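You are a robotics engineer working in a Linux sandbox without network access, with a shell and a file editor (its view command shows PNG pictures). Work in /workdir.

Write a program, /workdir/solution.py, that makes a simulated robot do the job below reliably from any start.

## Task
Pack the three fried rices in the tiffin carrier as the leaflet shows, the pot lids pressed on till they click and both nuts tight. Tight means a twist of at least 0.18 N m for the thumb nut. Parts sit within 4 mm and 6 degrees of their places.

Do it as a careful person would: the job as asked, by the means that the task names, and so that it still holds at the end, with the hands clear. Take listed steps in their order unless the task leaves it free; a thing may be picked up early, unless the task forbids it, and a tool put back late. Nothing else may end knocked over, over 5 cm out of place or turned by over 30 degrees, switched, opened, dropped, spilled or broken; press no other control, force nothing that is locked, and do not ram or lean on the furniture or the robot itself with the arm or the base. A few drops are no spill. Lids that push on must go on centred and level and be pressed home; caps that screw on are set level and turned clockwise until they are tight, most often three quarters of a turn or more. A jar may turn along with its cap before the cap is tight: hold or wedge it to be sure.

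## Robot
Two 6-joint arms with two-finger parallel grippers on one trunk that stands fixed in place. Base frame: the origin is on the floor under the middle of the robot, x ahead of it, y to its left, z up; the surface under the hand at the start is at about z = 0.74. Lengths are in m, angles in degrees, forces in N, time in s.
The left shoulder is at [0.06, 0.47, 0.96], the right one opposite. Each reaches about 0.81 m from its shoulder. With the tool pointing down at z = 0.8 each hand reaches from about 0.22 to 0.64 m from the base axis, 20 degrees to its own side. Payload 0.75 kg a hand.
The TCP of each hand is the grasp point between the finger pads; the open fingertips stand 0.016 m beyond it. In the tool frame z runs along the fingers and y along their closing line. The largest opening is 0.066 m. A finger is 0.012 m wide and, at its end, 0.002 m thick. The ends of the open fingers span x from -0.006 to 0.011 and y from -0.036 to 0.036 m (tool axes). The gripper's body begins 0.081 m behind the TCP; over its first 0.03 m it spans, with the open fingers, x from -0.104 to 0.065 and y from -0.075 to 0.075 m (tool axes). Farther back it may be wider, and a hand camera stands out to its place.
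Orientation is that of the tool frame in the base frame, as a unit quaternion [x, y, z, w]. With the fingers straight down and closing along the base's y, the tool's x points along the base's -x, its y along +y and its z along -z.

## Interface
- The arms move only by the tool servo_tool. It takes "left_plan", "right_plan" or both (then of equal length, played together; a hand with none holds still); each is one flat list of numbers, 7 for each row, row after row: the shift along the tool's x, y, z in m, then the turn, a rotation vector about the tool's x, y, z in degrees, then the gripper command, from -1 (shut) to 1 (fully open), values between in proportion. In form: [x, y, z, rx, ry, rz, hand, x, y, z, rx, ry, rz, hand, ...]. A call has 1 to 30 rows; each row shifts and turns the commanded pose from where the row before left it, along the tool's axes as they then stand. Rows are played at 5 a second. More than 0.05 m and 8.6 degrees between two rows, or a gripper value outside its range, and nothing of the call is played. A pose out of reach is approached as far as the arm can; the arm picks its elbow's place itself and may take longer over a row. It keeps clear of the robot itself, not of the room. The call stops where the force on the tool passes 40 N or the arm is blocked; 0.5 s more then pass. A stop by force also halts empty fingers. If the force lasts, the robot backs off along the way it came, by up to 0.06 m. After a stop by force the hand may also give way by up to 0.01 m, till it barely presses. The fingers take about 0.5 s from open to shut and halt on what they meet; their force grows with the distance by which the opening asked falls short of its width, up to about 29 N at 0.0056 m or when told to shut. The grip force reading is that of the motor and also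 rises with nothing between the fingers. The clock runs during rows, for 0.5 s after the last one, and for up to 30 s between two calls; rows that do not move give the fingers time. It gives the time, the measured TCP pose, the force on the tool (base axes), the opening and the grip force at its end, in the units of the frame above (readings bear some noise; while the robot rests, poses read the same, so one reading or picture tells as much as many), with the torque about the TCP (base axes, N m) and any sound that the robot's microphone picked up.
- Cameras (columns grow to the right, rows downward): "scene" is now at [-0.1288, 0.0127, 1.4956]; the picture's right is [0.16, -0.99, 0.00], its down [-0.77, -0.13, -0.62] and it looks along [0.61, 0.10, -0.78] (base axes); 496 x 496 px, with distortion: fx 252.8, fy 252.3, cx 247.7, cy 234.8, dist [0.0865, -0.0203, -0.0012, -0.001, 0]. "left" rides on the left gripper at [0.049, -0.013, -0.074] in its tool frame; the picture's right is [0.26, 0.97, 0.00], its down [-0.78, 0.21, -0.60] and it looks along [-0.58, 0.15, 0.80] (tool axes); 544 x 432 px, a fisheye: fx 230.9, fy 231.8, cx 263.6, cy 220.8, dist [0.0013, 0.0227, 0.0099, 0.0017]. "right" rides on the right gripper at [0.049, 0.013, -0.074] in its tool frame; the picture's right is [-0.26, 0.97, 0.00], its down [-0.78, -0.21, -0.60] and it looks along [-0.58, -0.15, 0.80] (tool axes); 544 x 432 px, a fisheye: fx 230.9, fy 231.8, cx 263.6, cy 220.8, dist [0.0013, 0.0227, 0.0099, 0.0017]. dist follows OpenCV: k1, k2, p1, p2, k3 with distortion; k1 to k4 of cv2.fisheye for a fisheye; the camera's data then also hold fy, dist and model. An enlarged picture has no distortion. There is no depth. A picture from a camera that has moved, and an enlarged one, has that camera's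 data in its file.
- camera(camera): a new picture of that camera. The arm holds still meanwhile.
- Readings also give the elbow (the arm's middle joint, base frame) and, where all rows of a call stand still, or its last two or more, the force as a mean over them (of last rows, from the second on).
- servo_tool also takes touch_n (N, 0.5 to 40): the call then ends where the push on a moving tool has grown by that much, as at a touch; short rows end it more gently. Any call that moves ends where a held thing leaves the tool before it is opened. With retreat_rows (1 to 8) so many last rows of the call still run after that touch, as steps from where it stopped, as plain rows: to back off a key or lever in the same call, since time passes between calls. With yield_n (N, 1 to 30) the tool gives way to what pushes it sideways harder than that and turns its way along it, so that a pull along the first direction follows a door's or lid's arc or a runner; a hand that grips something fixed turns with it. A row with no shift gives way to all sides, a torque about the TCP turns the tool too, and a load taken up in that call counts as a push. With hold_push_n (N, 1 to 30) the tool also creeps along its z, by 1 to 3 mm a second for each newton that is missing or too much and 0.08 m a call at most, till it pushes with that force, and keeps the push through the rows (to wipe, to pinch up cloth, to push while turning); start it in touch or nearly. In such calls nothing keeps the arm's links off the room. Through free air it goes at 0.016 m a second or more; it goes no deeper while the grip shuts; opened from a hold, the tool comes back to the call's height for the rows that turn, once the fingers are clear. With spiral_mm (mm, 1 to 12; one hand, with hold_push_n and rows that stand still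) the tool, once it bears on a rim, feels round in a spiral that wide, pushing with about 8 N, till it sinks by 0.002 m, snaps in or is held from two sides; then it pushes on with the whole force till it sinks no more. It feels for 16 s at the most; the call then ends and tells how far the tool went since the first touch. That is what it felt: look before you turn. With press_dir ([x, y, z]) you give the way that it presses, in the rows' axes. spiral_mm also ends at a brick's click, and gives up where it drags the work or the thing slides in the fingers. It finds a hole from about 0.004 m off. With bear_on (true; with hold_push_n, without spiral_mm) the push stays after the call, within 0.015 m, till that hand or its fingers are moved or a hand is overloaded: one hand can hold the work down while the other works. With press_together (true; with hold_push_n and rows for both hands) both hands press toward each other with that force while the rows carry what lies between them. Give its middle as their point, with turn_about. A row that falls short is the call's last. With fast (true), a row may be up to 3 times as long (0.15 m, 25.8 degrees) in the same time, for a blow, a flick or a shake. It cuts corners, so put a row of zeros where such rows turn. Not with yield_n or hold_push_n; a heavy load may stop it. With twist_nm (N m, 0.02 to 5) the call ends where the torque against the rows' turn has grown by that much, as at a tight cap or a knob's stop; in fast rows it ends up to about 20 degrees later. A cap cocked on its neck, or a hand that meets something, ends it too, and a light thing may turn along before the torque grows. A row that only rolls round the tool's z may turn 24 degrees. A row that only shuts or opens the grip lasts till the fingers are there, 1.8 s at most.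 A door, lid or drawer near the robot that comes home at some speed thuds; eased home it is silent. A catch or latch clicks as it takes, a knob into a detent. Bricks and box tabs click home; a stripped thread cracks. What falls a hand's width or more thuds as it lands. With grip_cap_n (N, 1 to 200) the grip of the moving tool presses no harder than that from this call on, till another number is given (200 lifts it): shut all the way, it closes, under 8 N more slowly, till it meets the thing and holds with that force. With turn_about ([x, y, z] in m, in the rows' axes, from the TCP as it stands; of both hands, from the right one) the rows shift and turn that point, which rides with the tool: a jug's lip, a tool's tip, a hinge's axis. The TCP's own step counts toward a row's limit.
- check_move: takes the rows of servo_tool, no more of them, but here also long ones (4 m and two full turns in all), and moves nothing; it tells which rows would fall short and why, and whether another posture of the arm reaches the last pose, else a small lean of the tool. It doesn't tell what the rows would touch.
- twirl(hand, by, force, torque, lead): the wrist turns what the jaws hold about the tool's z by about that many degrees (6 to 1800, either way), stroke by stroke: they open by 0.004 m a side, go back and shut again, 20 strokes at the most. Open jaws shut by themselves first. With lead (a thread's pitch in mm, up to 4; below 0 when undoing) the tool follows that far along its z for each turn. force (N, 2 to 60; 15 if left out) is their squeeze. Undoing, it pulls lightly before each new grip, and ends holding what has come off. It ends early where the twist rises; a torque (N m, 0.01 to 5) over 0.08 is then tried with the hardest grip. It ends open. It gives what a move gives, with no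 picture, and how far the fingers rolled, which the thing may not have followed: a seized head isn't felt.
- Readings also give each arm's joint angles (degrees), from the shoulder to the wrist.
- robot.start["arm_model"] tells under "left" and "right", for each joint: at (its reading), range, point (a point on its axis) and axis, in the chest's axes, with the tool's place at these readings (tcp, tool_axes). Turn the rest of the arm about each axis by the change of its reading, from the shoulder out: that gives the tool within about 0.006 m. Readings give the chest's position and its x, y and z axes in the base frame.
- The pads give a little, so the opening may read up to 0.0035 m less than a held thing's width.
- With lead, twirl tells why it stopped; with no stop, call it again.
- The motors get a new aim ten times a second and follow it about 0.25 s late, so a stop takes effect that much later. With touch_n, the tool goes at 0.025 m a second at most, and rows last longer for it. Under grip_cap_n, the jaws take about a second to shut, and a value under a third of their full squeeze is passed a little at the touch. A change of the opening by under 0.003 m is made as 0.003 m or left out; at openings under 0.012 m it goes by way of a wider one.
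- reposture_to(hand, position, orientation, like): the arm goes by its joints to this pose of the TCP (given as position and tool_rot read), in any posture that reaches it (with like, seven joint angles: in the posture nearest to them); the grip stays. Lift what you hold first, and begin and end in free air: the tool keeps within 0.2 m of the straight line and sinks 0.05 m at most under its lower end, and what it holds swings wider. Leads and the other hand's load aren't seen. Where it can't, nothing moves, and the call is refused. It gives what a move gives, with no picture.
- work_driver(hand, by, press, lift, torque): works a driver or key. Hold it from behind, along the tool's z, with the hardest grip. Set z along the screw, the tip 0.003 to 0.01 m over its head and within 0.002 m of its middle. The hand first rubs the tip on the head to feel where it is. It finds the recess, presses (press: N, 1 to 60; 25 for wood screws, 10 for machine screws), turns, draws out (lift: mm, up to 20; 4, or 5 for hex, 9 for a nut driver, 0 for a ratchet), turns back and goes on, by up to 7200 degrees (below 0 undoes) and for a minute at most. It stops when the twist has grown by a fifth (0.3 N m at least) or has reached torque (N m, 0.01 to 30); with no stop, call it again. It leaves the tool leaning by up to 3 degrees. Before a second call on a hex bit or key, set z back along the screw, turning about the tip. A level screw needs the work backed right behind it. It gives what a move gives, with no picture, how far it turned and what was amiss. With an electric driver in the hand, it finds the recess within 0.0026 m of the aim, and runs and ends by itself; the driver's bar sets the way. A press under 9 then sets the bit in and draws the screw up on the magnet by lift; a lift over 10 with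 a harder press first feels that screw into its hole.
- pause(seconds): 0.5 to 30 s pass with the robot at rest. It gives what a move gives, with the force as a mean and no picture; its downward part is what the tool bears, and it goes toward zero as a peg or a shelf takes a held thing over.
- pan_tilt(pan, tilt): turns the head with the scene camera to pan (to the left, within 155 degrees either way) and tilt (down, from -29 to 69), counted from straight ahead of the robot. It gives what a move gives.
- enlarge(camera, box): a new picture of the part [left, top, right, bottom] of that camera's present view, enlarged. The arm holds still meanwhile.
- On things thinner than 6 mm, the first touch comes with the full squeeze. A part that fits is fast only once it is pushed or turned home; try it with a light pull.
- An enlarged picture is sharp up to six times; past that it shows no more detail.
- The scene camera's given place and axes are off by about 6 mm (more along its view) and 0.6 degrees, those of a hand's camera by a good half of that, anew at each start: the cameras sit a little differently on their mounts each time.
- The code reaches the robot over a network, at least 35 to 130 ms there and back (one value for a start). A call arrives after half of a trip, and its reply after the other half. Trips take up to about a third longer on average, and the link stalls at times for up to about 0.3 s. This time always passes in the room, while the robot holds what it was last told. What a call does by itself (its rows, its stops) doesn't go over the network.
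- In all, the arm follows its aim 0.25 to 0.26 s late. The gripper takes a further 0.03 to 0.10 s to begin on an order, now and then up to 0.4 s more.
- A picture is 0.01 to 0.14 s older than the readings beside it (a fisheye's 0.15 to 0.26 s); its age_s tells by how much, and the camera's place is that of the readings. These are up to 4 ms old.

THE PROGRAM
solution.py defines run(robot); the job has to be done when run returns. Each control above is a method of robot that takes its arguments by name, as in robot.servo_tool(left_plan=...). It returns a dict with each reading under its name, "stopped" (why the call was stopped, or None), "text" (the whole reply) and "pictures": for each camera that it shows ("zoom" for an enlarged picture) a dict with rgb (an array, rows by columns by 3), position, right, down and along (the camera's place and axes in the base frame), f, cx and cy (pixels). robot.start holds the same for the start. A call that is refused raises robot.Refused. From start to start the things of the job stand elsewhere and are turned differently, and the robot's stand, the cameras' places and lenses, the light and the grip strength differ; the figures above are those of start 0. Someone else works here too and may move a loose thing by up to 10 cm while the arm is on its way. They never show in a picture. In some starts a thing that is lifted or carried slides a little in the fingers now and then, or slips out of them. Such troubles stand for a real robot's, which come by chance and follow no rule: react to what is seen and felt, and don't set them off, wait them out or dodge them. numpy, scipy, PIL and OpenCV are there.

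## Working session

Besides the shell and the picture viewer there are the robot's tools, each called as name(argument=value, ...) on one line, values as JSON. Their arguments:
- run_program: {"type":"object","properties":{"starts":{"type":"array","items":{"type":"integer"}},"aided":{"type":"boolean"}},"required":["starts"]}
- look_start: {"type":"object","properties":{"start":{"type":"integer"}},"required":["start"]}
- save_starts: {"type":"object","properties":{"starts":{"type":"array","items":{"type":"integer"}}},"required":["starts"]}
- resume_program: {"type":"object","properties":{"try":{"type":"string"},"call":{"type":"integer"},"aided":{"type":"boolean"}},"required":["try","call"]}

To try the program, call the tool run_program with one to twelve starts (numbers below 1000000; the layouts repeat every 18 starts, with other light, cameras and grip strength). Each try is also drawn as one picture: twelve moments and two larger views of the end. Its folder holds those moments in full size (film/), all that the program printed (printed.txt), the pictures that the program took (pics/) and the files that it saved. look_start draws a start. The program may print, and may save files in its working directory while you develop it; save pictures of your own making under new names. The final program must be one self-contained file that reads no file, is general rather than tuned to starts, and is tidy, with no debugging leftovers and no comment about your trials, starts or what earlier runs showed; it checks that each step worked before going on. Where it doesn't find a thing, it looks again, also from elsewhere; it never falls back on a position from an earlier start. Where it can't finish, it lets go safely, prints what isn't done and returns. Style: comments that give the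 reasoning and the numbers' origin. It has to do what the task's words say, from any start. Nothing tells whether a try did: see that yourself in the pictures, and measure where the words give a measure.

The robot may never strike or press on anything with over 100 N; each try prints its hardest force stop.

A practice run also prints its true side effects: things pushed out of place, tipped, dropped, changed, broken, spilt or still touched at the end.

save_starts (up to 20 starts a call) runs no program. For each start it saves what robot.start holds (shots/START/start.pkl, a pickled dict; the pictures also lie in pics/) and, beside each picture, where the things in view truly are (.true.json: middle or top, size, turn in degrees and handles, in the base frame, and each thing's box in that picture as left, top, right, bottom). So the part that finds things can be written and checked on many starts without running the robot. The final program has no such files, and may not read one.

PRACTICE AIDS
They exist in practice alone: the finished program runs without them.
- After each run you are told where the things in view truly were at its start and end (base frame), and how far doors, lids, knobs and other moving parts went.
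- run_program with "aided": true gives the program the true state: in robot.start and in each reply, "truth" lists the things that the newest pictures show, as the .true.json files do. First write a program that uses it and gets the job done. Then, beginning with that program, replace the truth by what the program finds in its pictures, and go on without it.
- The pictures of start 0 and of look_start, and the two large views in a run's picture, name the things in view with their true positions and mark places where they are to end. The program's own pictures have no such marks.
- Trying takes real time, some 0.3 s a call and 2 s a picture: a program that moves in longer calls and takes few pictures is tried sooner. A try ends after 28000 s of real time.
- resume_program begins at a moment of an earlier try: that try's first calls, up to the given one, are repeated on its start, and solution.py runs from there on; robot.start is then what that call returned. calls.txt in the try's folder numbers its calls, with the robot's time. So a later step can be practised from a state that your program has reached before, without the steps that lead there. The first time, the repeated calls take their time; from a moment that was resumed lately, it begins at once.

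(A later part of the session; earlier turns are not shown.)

```bash
cd /workdir; ls; ls src dev; wc -l src/*; cat src/00_head.py src/10_geometry.py src/20_shapes.py
```

```text
dev
lay.py
mont.py
old
pics
runs
shots
solution.py
src
start0
tmp
dev:
bundle.py
dims.py
dims2.py
e3.py
e4.py
env.py
err.py
f1.py
f2.py
f3.py
f4.py
fake.py
g1.py
h.py
id1.py
id2.py
id3.py
id4.py
id5.py
id6.py
id7.py
kin.py
lg.sh
mk.sh
plot.py
replay.py
shapes_param.py
t1.py
t2.py
t3.py
t4.py
t5.py
top.py
util.py
x1.py
x2.py
x3.py

src:
00_head.py
10_geometry.py
20_shapes.py
25_parts.py
30_vision.py
50_arm.py
60_cell.py
70_handling.py
80_job.py
   10 src/00_head.py
  105 src/10_geometry.py
  135 src/20_shapes.py
  194 src/25_parts.py
  263 src/30_vision.py
  201 src/50_arm.py
  268 src/60_cell.py
  184 src/70_handling.py
  346 src/80_job.py
 1706 total
from collections import namedtuple
from functools import lru_cache, partial
from itertools import product

import cv2
import numpy as np
from scipy.spatial import ConvexHull
from scipy.spatial.transform import Rotation

PIXEL_ORIGIN = 0.5
# ---------------------------------------------------------------- geometry
MM = 0.001
UP = np.array([0.0, 0.0, 1.0])
rad, deg, norm = np.radians, np.degrees, np.linalg.norm


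def rot_x(a):
    c, s = np.cos(a), np.sin(a)
    return np.array([[1, 0, 0], [0, c, -s], [0, s, c]])


def rot_y(a):
    c, s = np.cos(a), np.sin(a)
    return np.array([[c, 0, s], [0, 1, 0], [-s, 0, c]])


def rot_z(a):
    c, s = np.cos(a), np.sin(a)
    return np.array([[c, -s, 0], [s, c, 0], [0, 0, 1]])


def rot(vector):
    """Rotation matrix of a rotation vector."""
    return cv2.Rodrigues(np.array(vector, float))[0]


def rotvec(R):
    return Rotation.from_matrix(R).as_rotvec()


def pose(p=(0, 0, 0), R=None):
    T = np.eye(4)
    T[:3, 3] = p
    if R is not None:
        T[:3, :3] = R
    return T


def inv(T):
    return pose(-T[:3, :3].T @ T[:3, 3], T[:3, :3].T)


def apply(T, points):
    return np.asarray(points, float) @ T[:3, :3].T + T[:3, 3]


def shifted(T, shift):
    return pose(T[:3, 3] + shift, T[:3, :3])


def twisted(T, twist, centre=None):
    """T moved by a twist (shift, rotation vector about centre), in base axes."""
    centre = T[:3, 3] if centre is None else centre
    R = rot(twist[3:])
    return pose(centre + twist[:3] + R @ (T[:3, 3] - centre), R @ T[:3, :3])


def twist_to(A, B):
    """The twist about A's origin that takes pose A to pose B."""
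    return np.r_[B[:3, 3] - A[:3, 3], rotvec(B[:3, :3] @ A[:3, :3].T)]


def unit(v):
    v = np.asarray(v, float)
    return v / np.maximum(norm(v, axis=-1, keepdims=True), 1e-12)


def cross(a, b):
    """np.cross without its overhead."""
    return np.stack([a[..., 1] * b[..., 2] - a[..., 2] * b[..., 1],
                     a[..., 2] * b[..., 0] - a[..., 0] * b[..., 2],
                     a[..., 0] * b[..., 1] - a[..., 1] * b[..., 0]], -1)


def align(a, b):
    """The smallest rotation that takes direction a to direction b."""
    axis = cross(a, b)
    return rot(unit(axis) * np.arctan2(norm(axis), a @ b))


def yaw_of(T):
    return np.arctan2(T[1, 0] - T[0, 1], T[0, 0] + T[1, 1])


def tilt_of(T):
    return np.arccos(np.clip(T[2, 2], -1, 1))


def wrap(a, period=2 * np.pi):
    return (a + period / 2) % period - period / 2


def heading(a):
    return np.array([np.cos(a), np.sin(a), 0.0])


def raised(T, height):
    return shifted(T, UP * height)


def blend(A, B, step, turn=rad(6)):
    """Poses on the straight way from A to B, without A, at most step and turn apart."""
    twist = twist_to(A, B)
    n = int(max(norm(twist[:3]) / step, norm(twist[3:]) / turn)) + 1
    return [twisted(A, twist * k / n) for k in range(1, n + 1)]
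# ---------------------------------------------------------------- shapes
class Shape:
    """A rigid thing as a few primitives in its own frame. They are given in mm and kept in m.

    It knows its edges (to find it in pictures), what it hides from a camera,
    and the distance to its solid (to keep the hands clear of it).
    """

    def __init__(self, step=1.0):
        self.step = step * MM
        self.points, self.tangents, self.cloud = np.zeros((3, 0, 3))
        self.cones, self.tubes, self.boxes, self.hulls = [], [], [], []

    def _edge(self, points, tangents):
        self.points = np.vstack([self.points, points * MM])
        self.tangents = np.vstack([self.tangents, unit(tangents)])

    def _solid(self, points):
        self.cloud = np.vstack([self.cloud, np.array(points) * MM])
        self.low, self.high = self.cloud.min(0), self.cloud.max(0)
        self.middle, self.radius = (self.low + self.high) / 2, norm(self.high - self.low) / 2

    def line(self, *corners):
        for a, b in zip(np.array(corners, float), np.array(corners[1:], float)):
            n = max(2, int(norm(b - a) * MM / self.step))
            self._edge(a + np.outer((np.arange(n) + 0.5) / n, b - a), np.tile(b - a, (n, 1)))

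    def circle(self, r, z, at=(0, 0), arc=(0, 2 * np.pi)):
        span = arc[1] - arc[0]
        n = max(int(r * MM * span / self.step), int(span * 5), 2)
        a = arc[0] + span * (np.arange(n) + 0.5) / n
        c, s = np.cos(a), np.sin(a)
        self._edge(np.c_[at[0] + r * c, at[1] + r * s, np.full(n, z)], np.c_[-s, c, 0 * a])

    def outline(self, circles, z):
        """A belt round circles (x, y, r), which are listed anticlockwise."""
        normals = []
        for (x0, y0, r0), (x1, y1, r1) in zip(circles, circles[1:] + circles[:1]):
            normals.append(np.arctan2(y1 - y0, x1 - x0) - np.arccos((r0 - r1) / np.hypot(x1 - x0, y1 - y0)))
            self.line([x0, y0, z] + r0 * heading(normals[-1]), [x1, y1, z] + r1 * heading(normals[-1]))
        for (x, y, r), a, b in zip(circles, np.roll(normals, 1), normals):
            self.circle(r, z, (x, y), (a, a + (b - a) % (2 * np.pi)))

    def sides(self, r0, z0, r1, z1, at=(0, 0)):
        """The two outlines of an upright cone; they move with the viewpoint."""
        self.cones.append((r0 * MM, z0 * MM, r1 * MM, z1 * MM, np.array(at) * MM))

    def tube(self, r, z0, z1, at=(0, 0), bore=0.0):
        self.tubes.append((r * MM, z0 * MM, z1 * MM, np.array(at) * MM, bore * MM))
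        turns = np.linspace(0, 2 * np.pi, 4 * int(r / 5 + 1), endpoint=False)
        levels = np.linspace(z0, z1, 2 + int((z1 - z0) / max(10, r)))
        self._solid([[*at, z] + r * heading(a) for a in turns for z in levels])

    def cylinder(self, r, z0, z1, at=(0, 0)):
        self.circle(r, z0, at)
        self.circle(r, z1, at)
        self.sides(r, z0, r, z1, at)
        self.tube(r, z0, z1, at)

    def box(self, xs, ys, zs):
        low, high = np.sort([xs, ys, zs]).T
        self.boxes.append((low * MM, high * MM))
        grid = np.array(list(product(*(np.linspace(a, b, min(2 + int((b - a) / 12), 14)) for a, b in zip(low, high)))))
        self._solid(grid[((grid == low) | (grid == high)).sum(1) >= 2])

    def hull(self, corners):
        self.hulls.append(np.unique(ConvexHull(np.array(corners) * MM).equations.round(6), axis=0))
        self._solid(corners)

    def edges(self, eye):
        """Edge points and their tangents as seen from eye (own frame)."""
        P, D = [self.points], [self.tangents]
        for r0, z0, r1, z1, at in self.cones:
            v = eye[:2] - at
            r_eye = r0 + (r1 - r0) * (eye[2] - z0) / (z1 - z0)
            if norm(v) <= abs(r_eye) * 1.02:
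                continue
            n = max(3, int(abs(z1 - z0) / self.step))
            for sign in (-1, 1):
                u = heading(np.arctan2(v[1], v[0]) + sign * np.arccos(r_eye / norm(v)))
                a, b = np.r_[at, z0] + r0 * u, np.r_[at, z1] + r1 * u
                P.append(a + np.outer((np.arange(n) + 0.5) / n, b - a))
                D.append(np.tile(unit(b - a), (n, 1)))
        return np.vstack(P), np.vstack(D)

    def hides(self, points, eye, slack):
        """Which sight lines from points to eye (own frame) pass through the solid,
        made smaller by slack so that a thing does not hide its own edges."""
        d = eye - points
        d[np.abs(d) < 1e-9] = 1e-9
        hidden = np.zeros(len(points), bool)

        def slab(low, high, p, d):
            t0, t1 = (low - p) / d, (high - p) / d
            return np.maximum(np.minimum(t0, t1).max(1), 0), np.minimum(np.maximum(t0, t1).min(1), 1)

        t0, t1 = slab(self.low + min(slack, 0), self.high - min(slack, 0), points, d)
        near = np.flatnonzero(t0 < t1)
        if not len(near):
            return hidden
        p, d = points[near], d[near]
        hit = np.zeros(len(near), bool)
        for low, high in self.boxes:
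            t0, t1 = slab(low + slack, high - slack, p, d)
            hit |= t0 < t1
        a = (d[:, :2] ** 2).sum(1)
        for r, z0, z1, at, bore in self.tubes:
            t0, t1 = slab(z0 + slack, z1 - slack, p[:, 2:], d[:, 2:])
            o = p[:, :2] - at
            closest = np.clip(-(o * d[:, :2]).sum(1) / a, t0, t1)
            r_at = [norm(o + t[:, None] * d[:, :2], axis=1) for t in (closest, t0, t1)]
            hit |= (t0 < t1) & (r_at[0] < r - slack) & (np.maximum(r_at[1], r_at[2]) > bore + slack)
        for planes in self.hulls:
            rate = d @ planes[:, :3].T
            t = -(p @ planes[:, :3].T + planes[:, 3] + slack) / np.where(rate == 0, 1e-12, rate)
            hit |= np.where(rate < 0, t, 0).max(1).clip(0) < np.where(rate >= 0, t, 1).min(1).clip(max=1)
        hidden[near] = hit
        return hidden

    def distance(self, p):
        """Signed distance from points (own frame) to the solid."""
        best = np.full(len(p), np.inf)

        def outside(gaps):
            return norm(np.maximum(gaps, 0), axis=1) + np.minimum(gaps.max(1), 0)

        for low, high in self.boxes:
            best = np.minimum(best, outside(np.maximum(low - p, p - high)))
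        for r, z0, z1, at, bore in self.tubes:
            rho = np.hypot(p[:, 0] - at[0], p[:, 1] - at[1])
            side = np.maximum(rho - r, bore - rho) if bore else rho - r
            best = np.minimum(best, outside(np.c_[side, np.maximum(z0 - p[:, 2], p[:, 2] - z1)]))
        for planes in self.hulls:
            best = np.minimum(best, (p @ planes[:, :3].T + planes[:, 3]).max(1))
        return best
```

```bash
cd /workdir; cat src/25_parts.py src/30_vision.py
```

```text
# ---------------------------------------------------------------- the parts
# All sizes are in mm, measured from close-up pictures. A part's origin is the middle of its underside.
ROD = 76        # the rods, and the holes for them, lie this far from the carrier's axis
BOTH = (-1, 1)


def make_tier():
    s = Shape()
    s.circle(60, 49.5)
    s.circle(57.1, 49.5)
    s.circle(60, 4.3)
    s.sides(60, 4.3, 60, 48)
    s.tube(60, 4.3, 49.5, bore=57.1)
    s.tube(59, 4.3, 26)                                 # the rice
    s.tube(55.5, 0, 4.3)                                # the foot
    s.circle(21.4, 28)                                  # the well for the pot
    s.circle(19, 28)
    for k in BOTH:                                      # the lugs
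        s.line([-12, k * 62, 43], [-12, k * 84, 43])
        s.line([12, k * 62, 43], [12, k * 84, 43])
        s.line([-8, k * 89, 43], [8, k * 89, 43])
        s.circle(5.5, 43, (0, k * ROD))
        s.box((-12, 12), (k * 59, k * 89), (40, 43))
    return s


def make_pot():
    s = Shape()
    s.cylinder(18, 1.5, 34)
    s.circle(16.5, 34)
    s.tube(16.5, 0, 1.5)
    return s


def make_cap():
    s = Shape()
    s.cylinder(20.6, 0, 9.6)
    return s


def make_lid():
    s = Shape()
    s.cylinder(60, 5.5, 8.8)
    s.tube(55.5, 0, 5.5)
    s.tube(35, 8.8, 11.5)
    s.cylinder(10.3, 13.6, 29.6)                        # the knob
    return s


def make_frame():
    s = Shape()
    s.circle(60.3, 7.1)
    s.circle(56.4, 7.1)
    s.outline([(0, 0, 66.3), (0, -ROD, 15.2), (90.8, -41.5, 4), (90.8, 41.5, 4), (0, ROD, 15.2)], 3.7)
    s.tube(66, 0, 3.7)
    for k in BOTH:
        at = (0, k * ROD)
        s.tube(15, 0, 3.7, at)
        s.cylinder(5, 4, 171, at)
        s.sides(2.9, 172, 2.9, 186, at)                 # the threaded tip
        s.circle(1.9, 188, at)
        s.tube(2.9, 171, 187.5, at)
        s.line([82 + k * 9, -39, 70], [82 + k * 9, 39, 70])
        s.line([77, k * 43, 70], [87, k * 43, 70])
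    s.line([73, -39, 4], [73, 39, 4])                   # the cutlery holder
    s.box((73, 91), (-43, 43), (0, 70))
    s.circle(4.2, 70, (82, 30))
    s.circle(4.2, 70, (82, 8))
    s.line([79.4, -32.6, 70], [84.6, -32.6, 70], [84.6, -19.4, 70], [79.4, -19.4, 70], [79.4, -32.6, 70])
    return s


def make_handle():
    s = Shape()
    s.outline([(0, -78, 11), (0, 78, 11)], 3.8)
    s.box((-11, 11), (-84, 84), (0, 3.8))
    for k in BOTH:
        s.circle(3.2, 3.8, (0, k * ROD))
        s.line([-7, k * 42.4, 4], [-7, k * 42.4, 41], [7, k * 42.4, 41], [7, k * 42.4, 4])
        s.box((-7, 7), (k * 40, k * 42.4), (3.8, 41))
    s.box((-7.5, 7.5), (-40, 40), (29.5, 44.5))         # the grip
    return s


def make_nut():
    s = Shape(0.6)
    s.cylinder(13, 5.5, 14)
    s.circle(3.1, 14)
    s.cylinder(6.8, 0, 5.5)
    return s


def make_stick():
    s = Shape()
    s.sides(2.6, 0, 3.5, 180)
    s.circle(2.6, 0)
    s.circle(3.5, 168)                                  # the brass end
    s.circle(3.5, 180)
    s.tube(2.6, 0, 90)
    s.tube(3, 90, 180)
    return s


def make_paddle():
    s = Shape()
    blade = np.array([[0, 17 * np.sin(a), 128 - 23 * np.cos(a)] for a in np.linspace(0.37, 2 * np.pi - 0.37, 20)])
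    faces = [blade + [2 * k, 0, 0] for k in BOTH]
    for face, k in zip(faces, BOTH):
        s.line([2 * k, 6, 0], *face, [2 * k, -6, 0])
    s.box((-2, 2), (-6, 6), (0, 149))
    s.hull(np.vstack(faces))
    return s


def make_board():
    """The board with its cutlery rack. The origin is the middle of its top."""
    s = Shape(3)
    s.line([-170, -410, 0], [170, -410, 0], [170, 410, 0], [-170, 410, 0], [-170, -410, 0])
    s.line([-170, -410, -8], [-170, 410, -8])
    s.box((-170, 170), (-410, 410), (-9, 0))
    corners = [(118, -375), (152, -375), (152, -235), (118, -235), (118, -375)]
    for z in (0, 45):
        s.line(*[[x, y, z] for x, y in corners])
    for x, y in corners[:4]:
        s.line([x, y, 0], [x, y, 45])
    s.box((118, 152), (-375, -235), (0, 45))
    return s


SHAPES = {"tier": make_tier(), "pot": make_pot(), "cap": make_cap(), "lid": make_lid(), "frame": make_frame(),
          "handle": make_handle(), "nut": make_nut(), "stick": make_stick(), "paddle": make_paddle(),
          "board": make_board()}

CUTLERY = ("stick", "paddle")

TIPS = np.array([3.5, 0, 16]) * MM      # the middle of the fingertips in the tool frame


@lru_cache(None)
def fingers(opening):
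    """The fingers and their rail in the tool frame, at an opening in mm. They are
    wedges, whose inner faces part by 6 degrees each behind the tips."""
    s = Shape(0.5)
    for k in BOTH:
        def finger(*corners):
            return [[x, k * (opening / 2 + y), z] for x, y, z in corners]
        s.line(*finger((7.7, 0, 16), (-0.6, -0.1, 15.6)))
        s.line(*finger((-1.7, 0.06, 14), (-23.1, 6.08, -45)))
        s.line(*finger((8.7, 2.03, 16), (15.8, 18.05, -20)))
        s.line(*finger((1.6, 2.08, -4), (-13.3, 6.22, -45)))
        s.line(*finger((2.9, 2.15, -4), (8.3, 5.06, -32)))
        s.hull(finger((8, 0, 16), (-1, 0, 16), (8.7, 2, 16), (-1, 2, 16), (18, 5.6, -38), (19, 26, -38),
                      (-26, 7.5, -56), (-20, 26, -56), (18, 7.5, -56)))
        s.hull(finger(*[(x, y, z) for x, z in ((18, -38), (27, -45), (27, -53), (20, -60), (20, -81), (-26, -81), (-26, -56))
                        for y in ((16 - z) * 0.105, 27)]))
    s.box((-30, 26), (-75, 75), (-95, -81))
    return s


def make_body():
    """The rest of the hand in the tool frame."""
    s = Shape()
    s.box((-30, 30), (-75, 75), (-95, -81))             # the rail
    s.box((-45, 30), (-32, 32), (-215, -95))            # motor and wrist
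    s.box((-110, -45), (-22, 22), (-140, -88))          # a mount on the far side
    s.box((30, 66), (-26, 26), (-105, -72))             # the hand camera
    return s


BODY = make_body()


class Thing:
    """A shape at a pose in the base frame."""

    def __init__(self, kind, T, shape=None, colour=None):
        self.kind, self.T, self.colour = kind, T, colour
        self.shape = shape or SHAPES[kind]
        self.level = True       # known to stand flat, so that only its place and turn are in doubt

    def __repr__(self):
        return f"{self.colour} {self.kind}" if self.colour else self.kind

    @property
    def p(self):
        return self.T[:3, 3]

    @property
    def middle(self):
        return apply(self.T, self.shape.middle)

    @property
    def cloud(self):
        return apply(self.T, self.shape.cloud)
# ---------------------------------------------------------------- pictures
# Changes are taken relative to the brightness, so that an edge's strength does not
# depend on the light. Colour counts more than brightness, which shadows change too.
TONE = np.array([[0.33, 1.1, 0.45], [0.34, -1.1, 0.45], [0.33, 0, -0.9]], np.float32)
EDGE = 0.03     # relative change per pixel that counts as half an edge


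class View:
    """A picture with its camera. T is the camera's pose: right, down, along, place."""

    def __init__(self, picture, T=None):
        self.rgb = np.asarray(picture["rgb"])
        self.height, self.width = self.rgb.shape[:2]
        self.f = np.array([picture["f"], picture.get("fy", picture["f"])])
        self.centre = np.array([picture["cx"], picture["cy"]]) - PIXEL_ORIGIN
        self.model, self.dist = picture.get("model"), picture.get("dist")
        axes = np.column_stack([picture[k] for k in ("right", "down", "along")])
        self.T = pose(picture["position"], Rotation.from_matrix(axes).as_matrix()) if T is None else T
        self.smooth = cv2.GaussianBlur(self.rgb.astype(np.float32), (0, 0), 0.8) + 14
        self._maps = {}

    def project(self, points):
        c = (points - self.T[:3, 3]) @ self.T[:3, :3]
        if self.model == "fisheye":
            rho = np.maximum(np.hypot(c[..., 0], c[..., 1]), 1e-9)
            a = np.arctan2(rho, c[..., 2])
            k, b = self.dist, np.minimum(a, 1.5) ** 2
            xy = c[..., :2] * (a * (1 + b * (k[0] + b * (k[1] + b * (k[2] + b * k[3])))) / rho)[..., None]
        else:
            xy = c[..., :2] / np.maximum(c[..., 2:], 1e-4)
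            if self.dist is not None:
                k1, k2, p1, p2, _ = self.dist
                x, y = xy[..., 0], xy[..., 1]
                b = np.minimum(x * x + y * y, 3.0)
                g = 1 + b * (k1 + b * k2)
                xy = np.stack([x * g + 2 * p1 * x * y + p2 * (b + 2 * x * x),
                               y * g + 2 * p2 * x * y + p1 * (b + 2 * y * y)], -1)
        return xy * self.f + self.centre

    def rays(self, pixels):
        """Unit sight lines (base axes) through pixels."""
        xy = (np.asarray(pixels, float).reshape(-1, 2) - self.centre) / self.f
        if self.model == "fisheye":
            r = np.maximum(norm(xy, axis=1), 1e-9)
            a, k = r.copy(), self.dist
            for _ in range(12):
                b = a * a
                a = 0.4 * a + 0.6 * r / (1 + b * (k[0] + b * (k[1] + b * (k[2] + b * k[3]))))
            c = np.c_[xy * (np.sin(a) / r)[:, None], np.cos(a)]
        else:
            if self.dist is not None:
                xy = cv2.undistortPoints(xy[:, None], np.eye(3), np.array(self.dist))[:, 0]
            c = unit(np.c_[xy, np.ones(len(xy))])
        return c @ self.T[:3, :3].T

    def on_level(self, pixels, z):
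        """Where the sight lines through pixels meet the level z."""
        d = self.rays(pixels)
        return self.T[:3, 3] + d * ((z - self.T[2, 3]) / np.minimum(d[:, 2], -1e-3))[:, None]

    def shows(self, uv, margin=3):
        ok = ((uv >= margin) & (uv <= np.array([self.width, self.height]) - 1 - margin)).all(-1)
        if self.model == "fisheye":     # the lens draws a circle of 272 px radius
            ok &= norm(uv - self.centre, axis=-1) < 266 - margin
        return ok

    def edge_maps(self, reach):
        """Edge strength (0..1) for 8 directions of the normal, spread by reach pixels."""
        if not self._maps:
            tone = cv2.transform(cv2.log(self.smooth), TONE.T)
            gx, gy = (cv2.Sobel(tone, -1, *d, scale=1 / 8) for d in ((1, 0), (0, 1)))
            xx, yy, xy = (cv2.GaussianBlur(cv2.transform(a * b, np.ones((1, 3))), (0, 0), 1.0)
                          for a, b in ((gx, gx), (gy, gy), (gx, gy)))
            scale = 1 / (xx + yy + EDGE ** 2)
            along, across = (xx - yy) * scale, 2 * xy * scale
            self._maps[0] = [np.maximum(along * np.float32(np.cos(a)) + across * np.float32(np.sin(a)), 0) ** 2
                             for a in np.arange(8) * np.pi / 4]
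        if reach not in self._maps:
            disc = cv2.getStructuringElement(cv2.MORPH_RECT, (2 * (reach // 2) + 1,) * 2)
            self._maps[reach] = np.array([cv2.blur(cv2.dilate(m, disc), (reach | 1,) * 2) for m in self._maps[0]])
        return self._maps[reach]


def sample(image, uv):
    """Bilinear samples of an image at pixel places of shape (n, m, 2)."""
    return cv2.remap(image, uv.astype(np.float32), None, cv2.INTER_LINEAR, borderMode=cv2.BORDER_REPLICATE)


class Freedom:
    """Things and views that may move together about centre, with covariance cov
    (shift in m, turn in rad, base axes)."""

    def __init__(self, members, centre, cov):
        self.members, self.centre = list(members), np.array(centre, float)
        values, vectors = np.linalg.eigh(np.diag(np.square(cov)) if np.ndim(cov) == 1 else cov)
        keep = values > 1e-14
        self.root = vectors[:, keep] * np.sqrt(values[keep])
        self.cov = self.root @ self.root.T


def spread(shift, turn):
    """Standard deviations for a Freedom from mm and degrees (one value or three)."""
    return np.r_[np.broadcast_to(shift, 3) * 1e-3, rad(np.broadcast_to(turn, 3))]


class Fit:
    """Moves things and cameras till the things' edges lie on the pictures' edges.

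    The unknowns x are the Freedoms' twists in units of their standard deviations.
    """

    def __init__(self, views, things, freedoms, blockers=(), gap=4.0):
        self.views, self.things, self.freedoms, self.gap = views, list(things), freedoms, gap
        self.blockers = [b for b in blockers if b not in self.things]
        self.start = {m: m.T for f in freedoms for m in f.members}
        self.cuts = np.cumsum([0] + [f.root.shape[1] for f in freedoms])
        self.x = np.zeros(self.cuts[-1])
        self.support, self.seen, self.score = {}, {}, 0.0

    def move_to(self, x):
        self.x = x
        for member, T in self.start.items():
            for i, f in reversed(list(enumerate(self.freedoms))):
                if member in f.members:
                    T = twisted(T, f.root @ x[self.cuts[i]:self.cuts[i + 1]], f.centre)
            member.T = T

    def pick(self, gap, margin=3):
        """Choose edge points that each view can see, about gap pixels apart."""
        self.picked = []
        for view in self.views:
            eye, parts = view.T[:3, 3], []
            for k, thing in enumerate(self.things):
                if not any((thing in f.members) != (view in f.members) for f in self.freedoms) and self.freedoms:
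                    continue
                P, D = thing.shape.edges(apply(inv(thing.T), eye))
                W = apply(thing.T, P)
                uv = view.project(W)
                run = norm(view.project(W + D @ thing.T[:3, :3].T * thing.shape.step) - uv, axis=1)
                ok = view.shows(uv, margin)
                total = np.cumsum(np.minimum(run / gap, 1) * ok)
                keep = np.flatnonzero(np.diff(np.floor(total), prepend=0) > 0)
                parts.append((np.full(len(keep), k), P[keep], D[keep], W[keep]))
            if not parts:
                continue
            owner, P, D, W = (np.concatenate(a) for a in zip(*parts))
            free = np.ones(len(W), bool)
            for thing in self.things + self.blockers:
                back = inv(thing.T)
                slack = 0.0003 if thing in self.things else -0.001
                free &= ~thing.shape.hides(apply(back, W), apply(back, eye), slack)
            if free.any():
                self.picked.append((view, owner[free], P[free], D[free]))

    def linearise(self):
        """For each view: pixels, normals, and how the pixels move with x."""
        poses = np.array([t.T for t in self.things])
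        for view, owner, P, D in self.picked:
            R = poses[owner, :3, :3]
            W = np.einsum("nij,nj->ni", R, P) + poses[owner, :3, 3]
            uv = view.project(W)
            G = np.stack([(view.project(W + e) - uv) / 1e-5 for e in np.eye(3) * 1e-5], -1)
            along = unit(np.einsum("nij,nj->ni", G, np.einsum("nij,nj->ni", R, D)))
            J = np.zeros((len(W), 2, len(self.x)))
            for i, f in enumerate(self.freedoms):
                sign = np.array([t in f.members for t in self.things], float)[owner] - (view in f.members)
                if sign.any():
                    full = np.concatenate([G, cross((W - f.centre)[:, None], G)], -1)
                    J[:, :, self.cuts[i]:self.cuts[i + 1]] = full @ f.root * sign[:, None, None]
            yield view, owner, uv, np.c_[-along[:, 1], along[:, 0]], J

    def search(self, tries=1500, points=350):
        """Coarse stage: random poses drawn from the prior, scored on spread edge
        maps, then drawn again closer and closer round the best ones."""
        self.pick(self.gap, margin=-20)
        data = list(self.linearise())
        if not data:
            return self
        rng = np.random.default_rng(0)
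        skip = max(1, sum(len(d[2]) for d in data) // points)
        data = [(v, uv[::skip], np.rint(np.arctan2(n[::skip, 1], n[::skip, 0]) * 8 / np.pi).astype(int) % 8, J[::skip])
                for v, _, uv, n, J in data]
        J = np.concatenate([d[3] for d in data]).reshape(-1, len(self.x))
        power, modes = np.linalg.eigh(J.T @ J * 2 / len(J))
        pixels = np.sqrt(np.maximum(power, 1e-9))     # mean pixel travel per sigma of each mode
        count = len(J) / 2
        best, radius = np.zeros((1, len(self.x))), pixels.max()
        while True:
            reach = int(np.clip(radius / 2.5, 1, 9)) | 1
            steps = rng.standard_normal((tries, len(self.x))) * np.minimum(radius / pixels, 1.2) @ modes.T
            X = best[np.arange(tries) % len(best)] + steps
            X[:len(best)] = best
            score = -0.004 * ((X + self.x) ** 2).sum(1)
            for view, uv, way, J in data:
                at = (X.astype(np.float32) @ J.reshape(-1, len(self.x)).T.astype(np.float32)
                      + (uv.ravel() + 0.5).astype(np.float32)).astype(np.int32)
                u, v = at[:, 0::2].clip(0, view.width - 1), at[:, 1::2].clip(0, view.height - 1)
                score += view.edge_maps(reach).ravel()[(way * view.height + v) * view.width + u].sum(1) / count
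            best = X[np.argsort(-score)[:max(4, int(min(radius, 10) * 4))]]
            if radius < 1.0:
                break
            radius *= 0.5
            tries = max(400, tries * 2 // 3)
        self.move_to(self.x + best[0])
        return self

    def refine(self, widths=(3.0, 1.5, 0.8)):
        """Fine stage: pull each point onto an edge along its normal, by weights
        that narrow from round to round (widths in pixels)."""
        information = np.eye(len(self.x))
        for turn, width in enumerate(widths):
            if turn in (0, len(widths) - 1):
                self.pick(self.gap)
            data = list(self.linearise())
            if not data:
                self.support = {t: 0.0 for t in self.things}
                self.seen = {t: 0 for t in self.things}
                return self
            found = [edge_peaks(view, uv, n, int(2.5 * width) + 3) for view, _, uv, n, _ in data]
            place, strength = (np.concatenate(a) for a in zip(*found))
            A = np.concatenate([np.einsum("ni,nij->nj", n, J) for _, _, _, n, J in data])
            owner = np.concatenate([d[1] for d in data])
            # Neighbouring points err alike, so a thing's points count as 40 at most.
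            share = np.minimum(1, 40 / np.bincount(owner).clip(1))[owner] ** 0.75
            dx = np.zeros(len(self.x))
            for w in (width, width * 0.8, width * 0.6, width * 0.6):
                w = max(w, 0.6)
                like = strength * np.exp(-0.5 * ((place - (A @ dx)[:, None]) / w) ** 2)
                total = like.sum(1)
                weight = total / (total + 0.15) * share / 0.5 ** 2
                target = (like * place).sum(1) / (total + 1e-9)
                information = np.eye(len(self.x)) + A.T @ (A * weight[:, None])
                dx = np.linalg.solve(information, A.T @ (weight * target) - self.x)
            self.move_to(self.x + dx)
        self.miss = place - (A @ dx)[:, None]
        self.hit = (strength * np.exp(-0.5 * self.miss ** 2)).max(1)
        self.seen = {t: int((owner == k).sum()) for k, t in enumerate(self.things)}
        self.support = {t: self.hit[owner == k].sum() / max(self.seen[t], 1) for k, t in enumerate(self.things)}
        self.score = self.hit.mean()
        self.cov = np.linalg.inv(information)
        for i, f in enumerate(self.freedoms):
            part = slice(self.cuts[i], self.cuts[i + 1])
            f.cov = f.root @ self.cov[part, part] @ f.root.T
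        return self


def edge_peaks(view, uv, normals, reach):
    """The three strongest edges within reach pixels along each normal:
    their offsets and strengths (0..1)."""
    steps = np.arange(-reach - 2, reach + 3)
    line = uv[:, None] + normals[:, None] * steps[:, None]
    side = 1.5 * np.c_[normals[:, 1], -normals[:, 0]][:, None]
    left, middle, right = (sample(view.smooth, line + s * side) for s in (-1, 0, 1))
    profile = (left + middle + right) / 3
    level = profile[:, :-4] + profile[:, 4:]
    rise = profile[:, 2:] - profile[:, :-2]
    a, b, c, skew = (np.sqrt((((d / level) @ TONE) ** 2).sum(2)) for d in
                     (rise[:, :-2], rise[:, 1:-1], rise[:, 2:], (right - left)[:, 2:-2]))
    # skew is large where an edge crosses at an angle.
    strength = ((b > a) & (b >= c)) * b * b / (b * b + 1.3 * skew ** 2 + EDGE ** 2)
    place = steps[2:-2] + 0.5 * (a - c) / np.minimum(a - 2 * b + c, -1e-9)
    top = np.argsort(-strength, 1)[:, :3]
    return np.take_along_axis(place, top, 1).clip(-reach, reach), np.take_along_axis(strength, top, 1)
```

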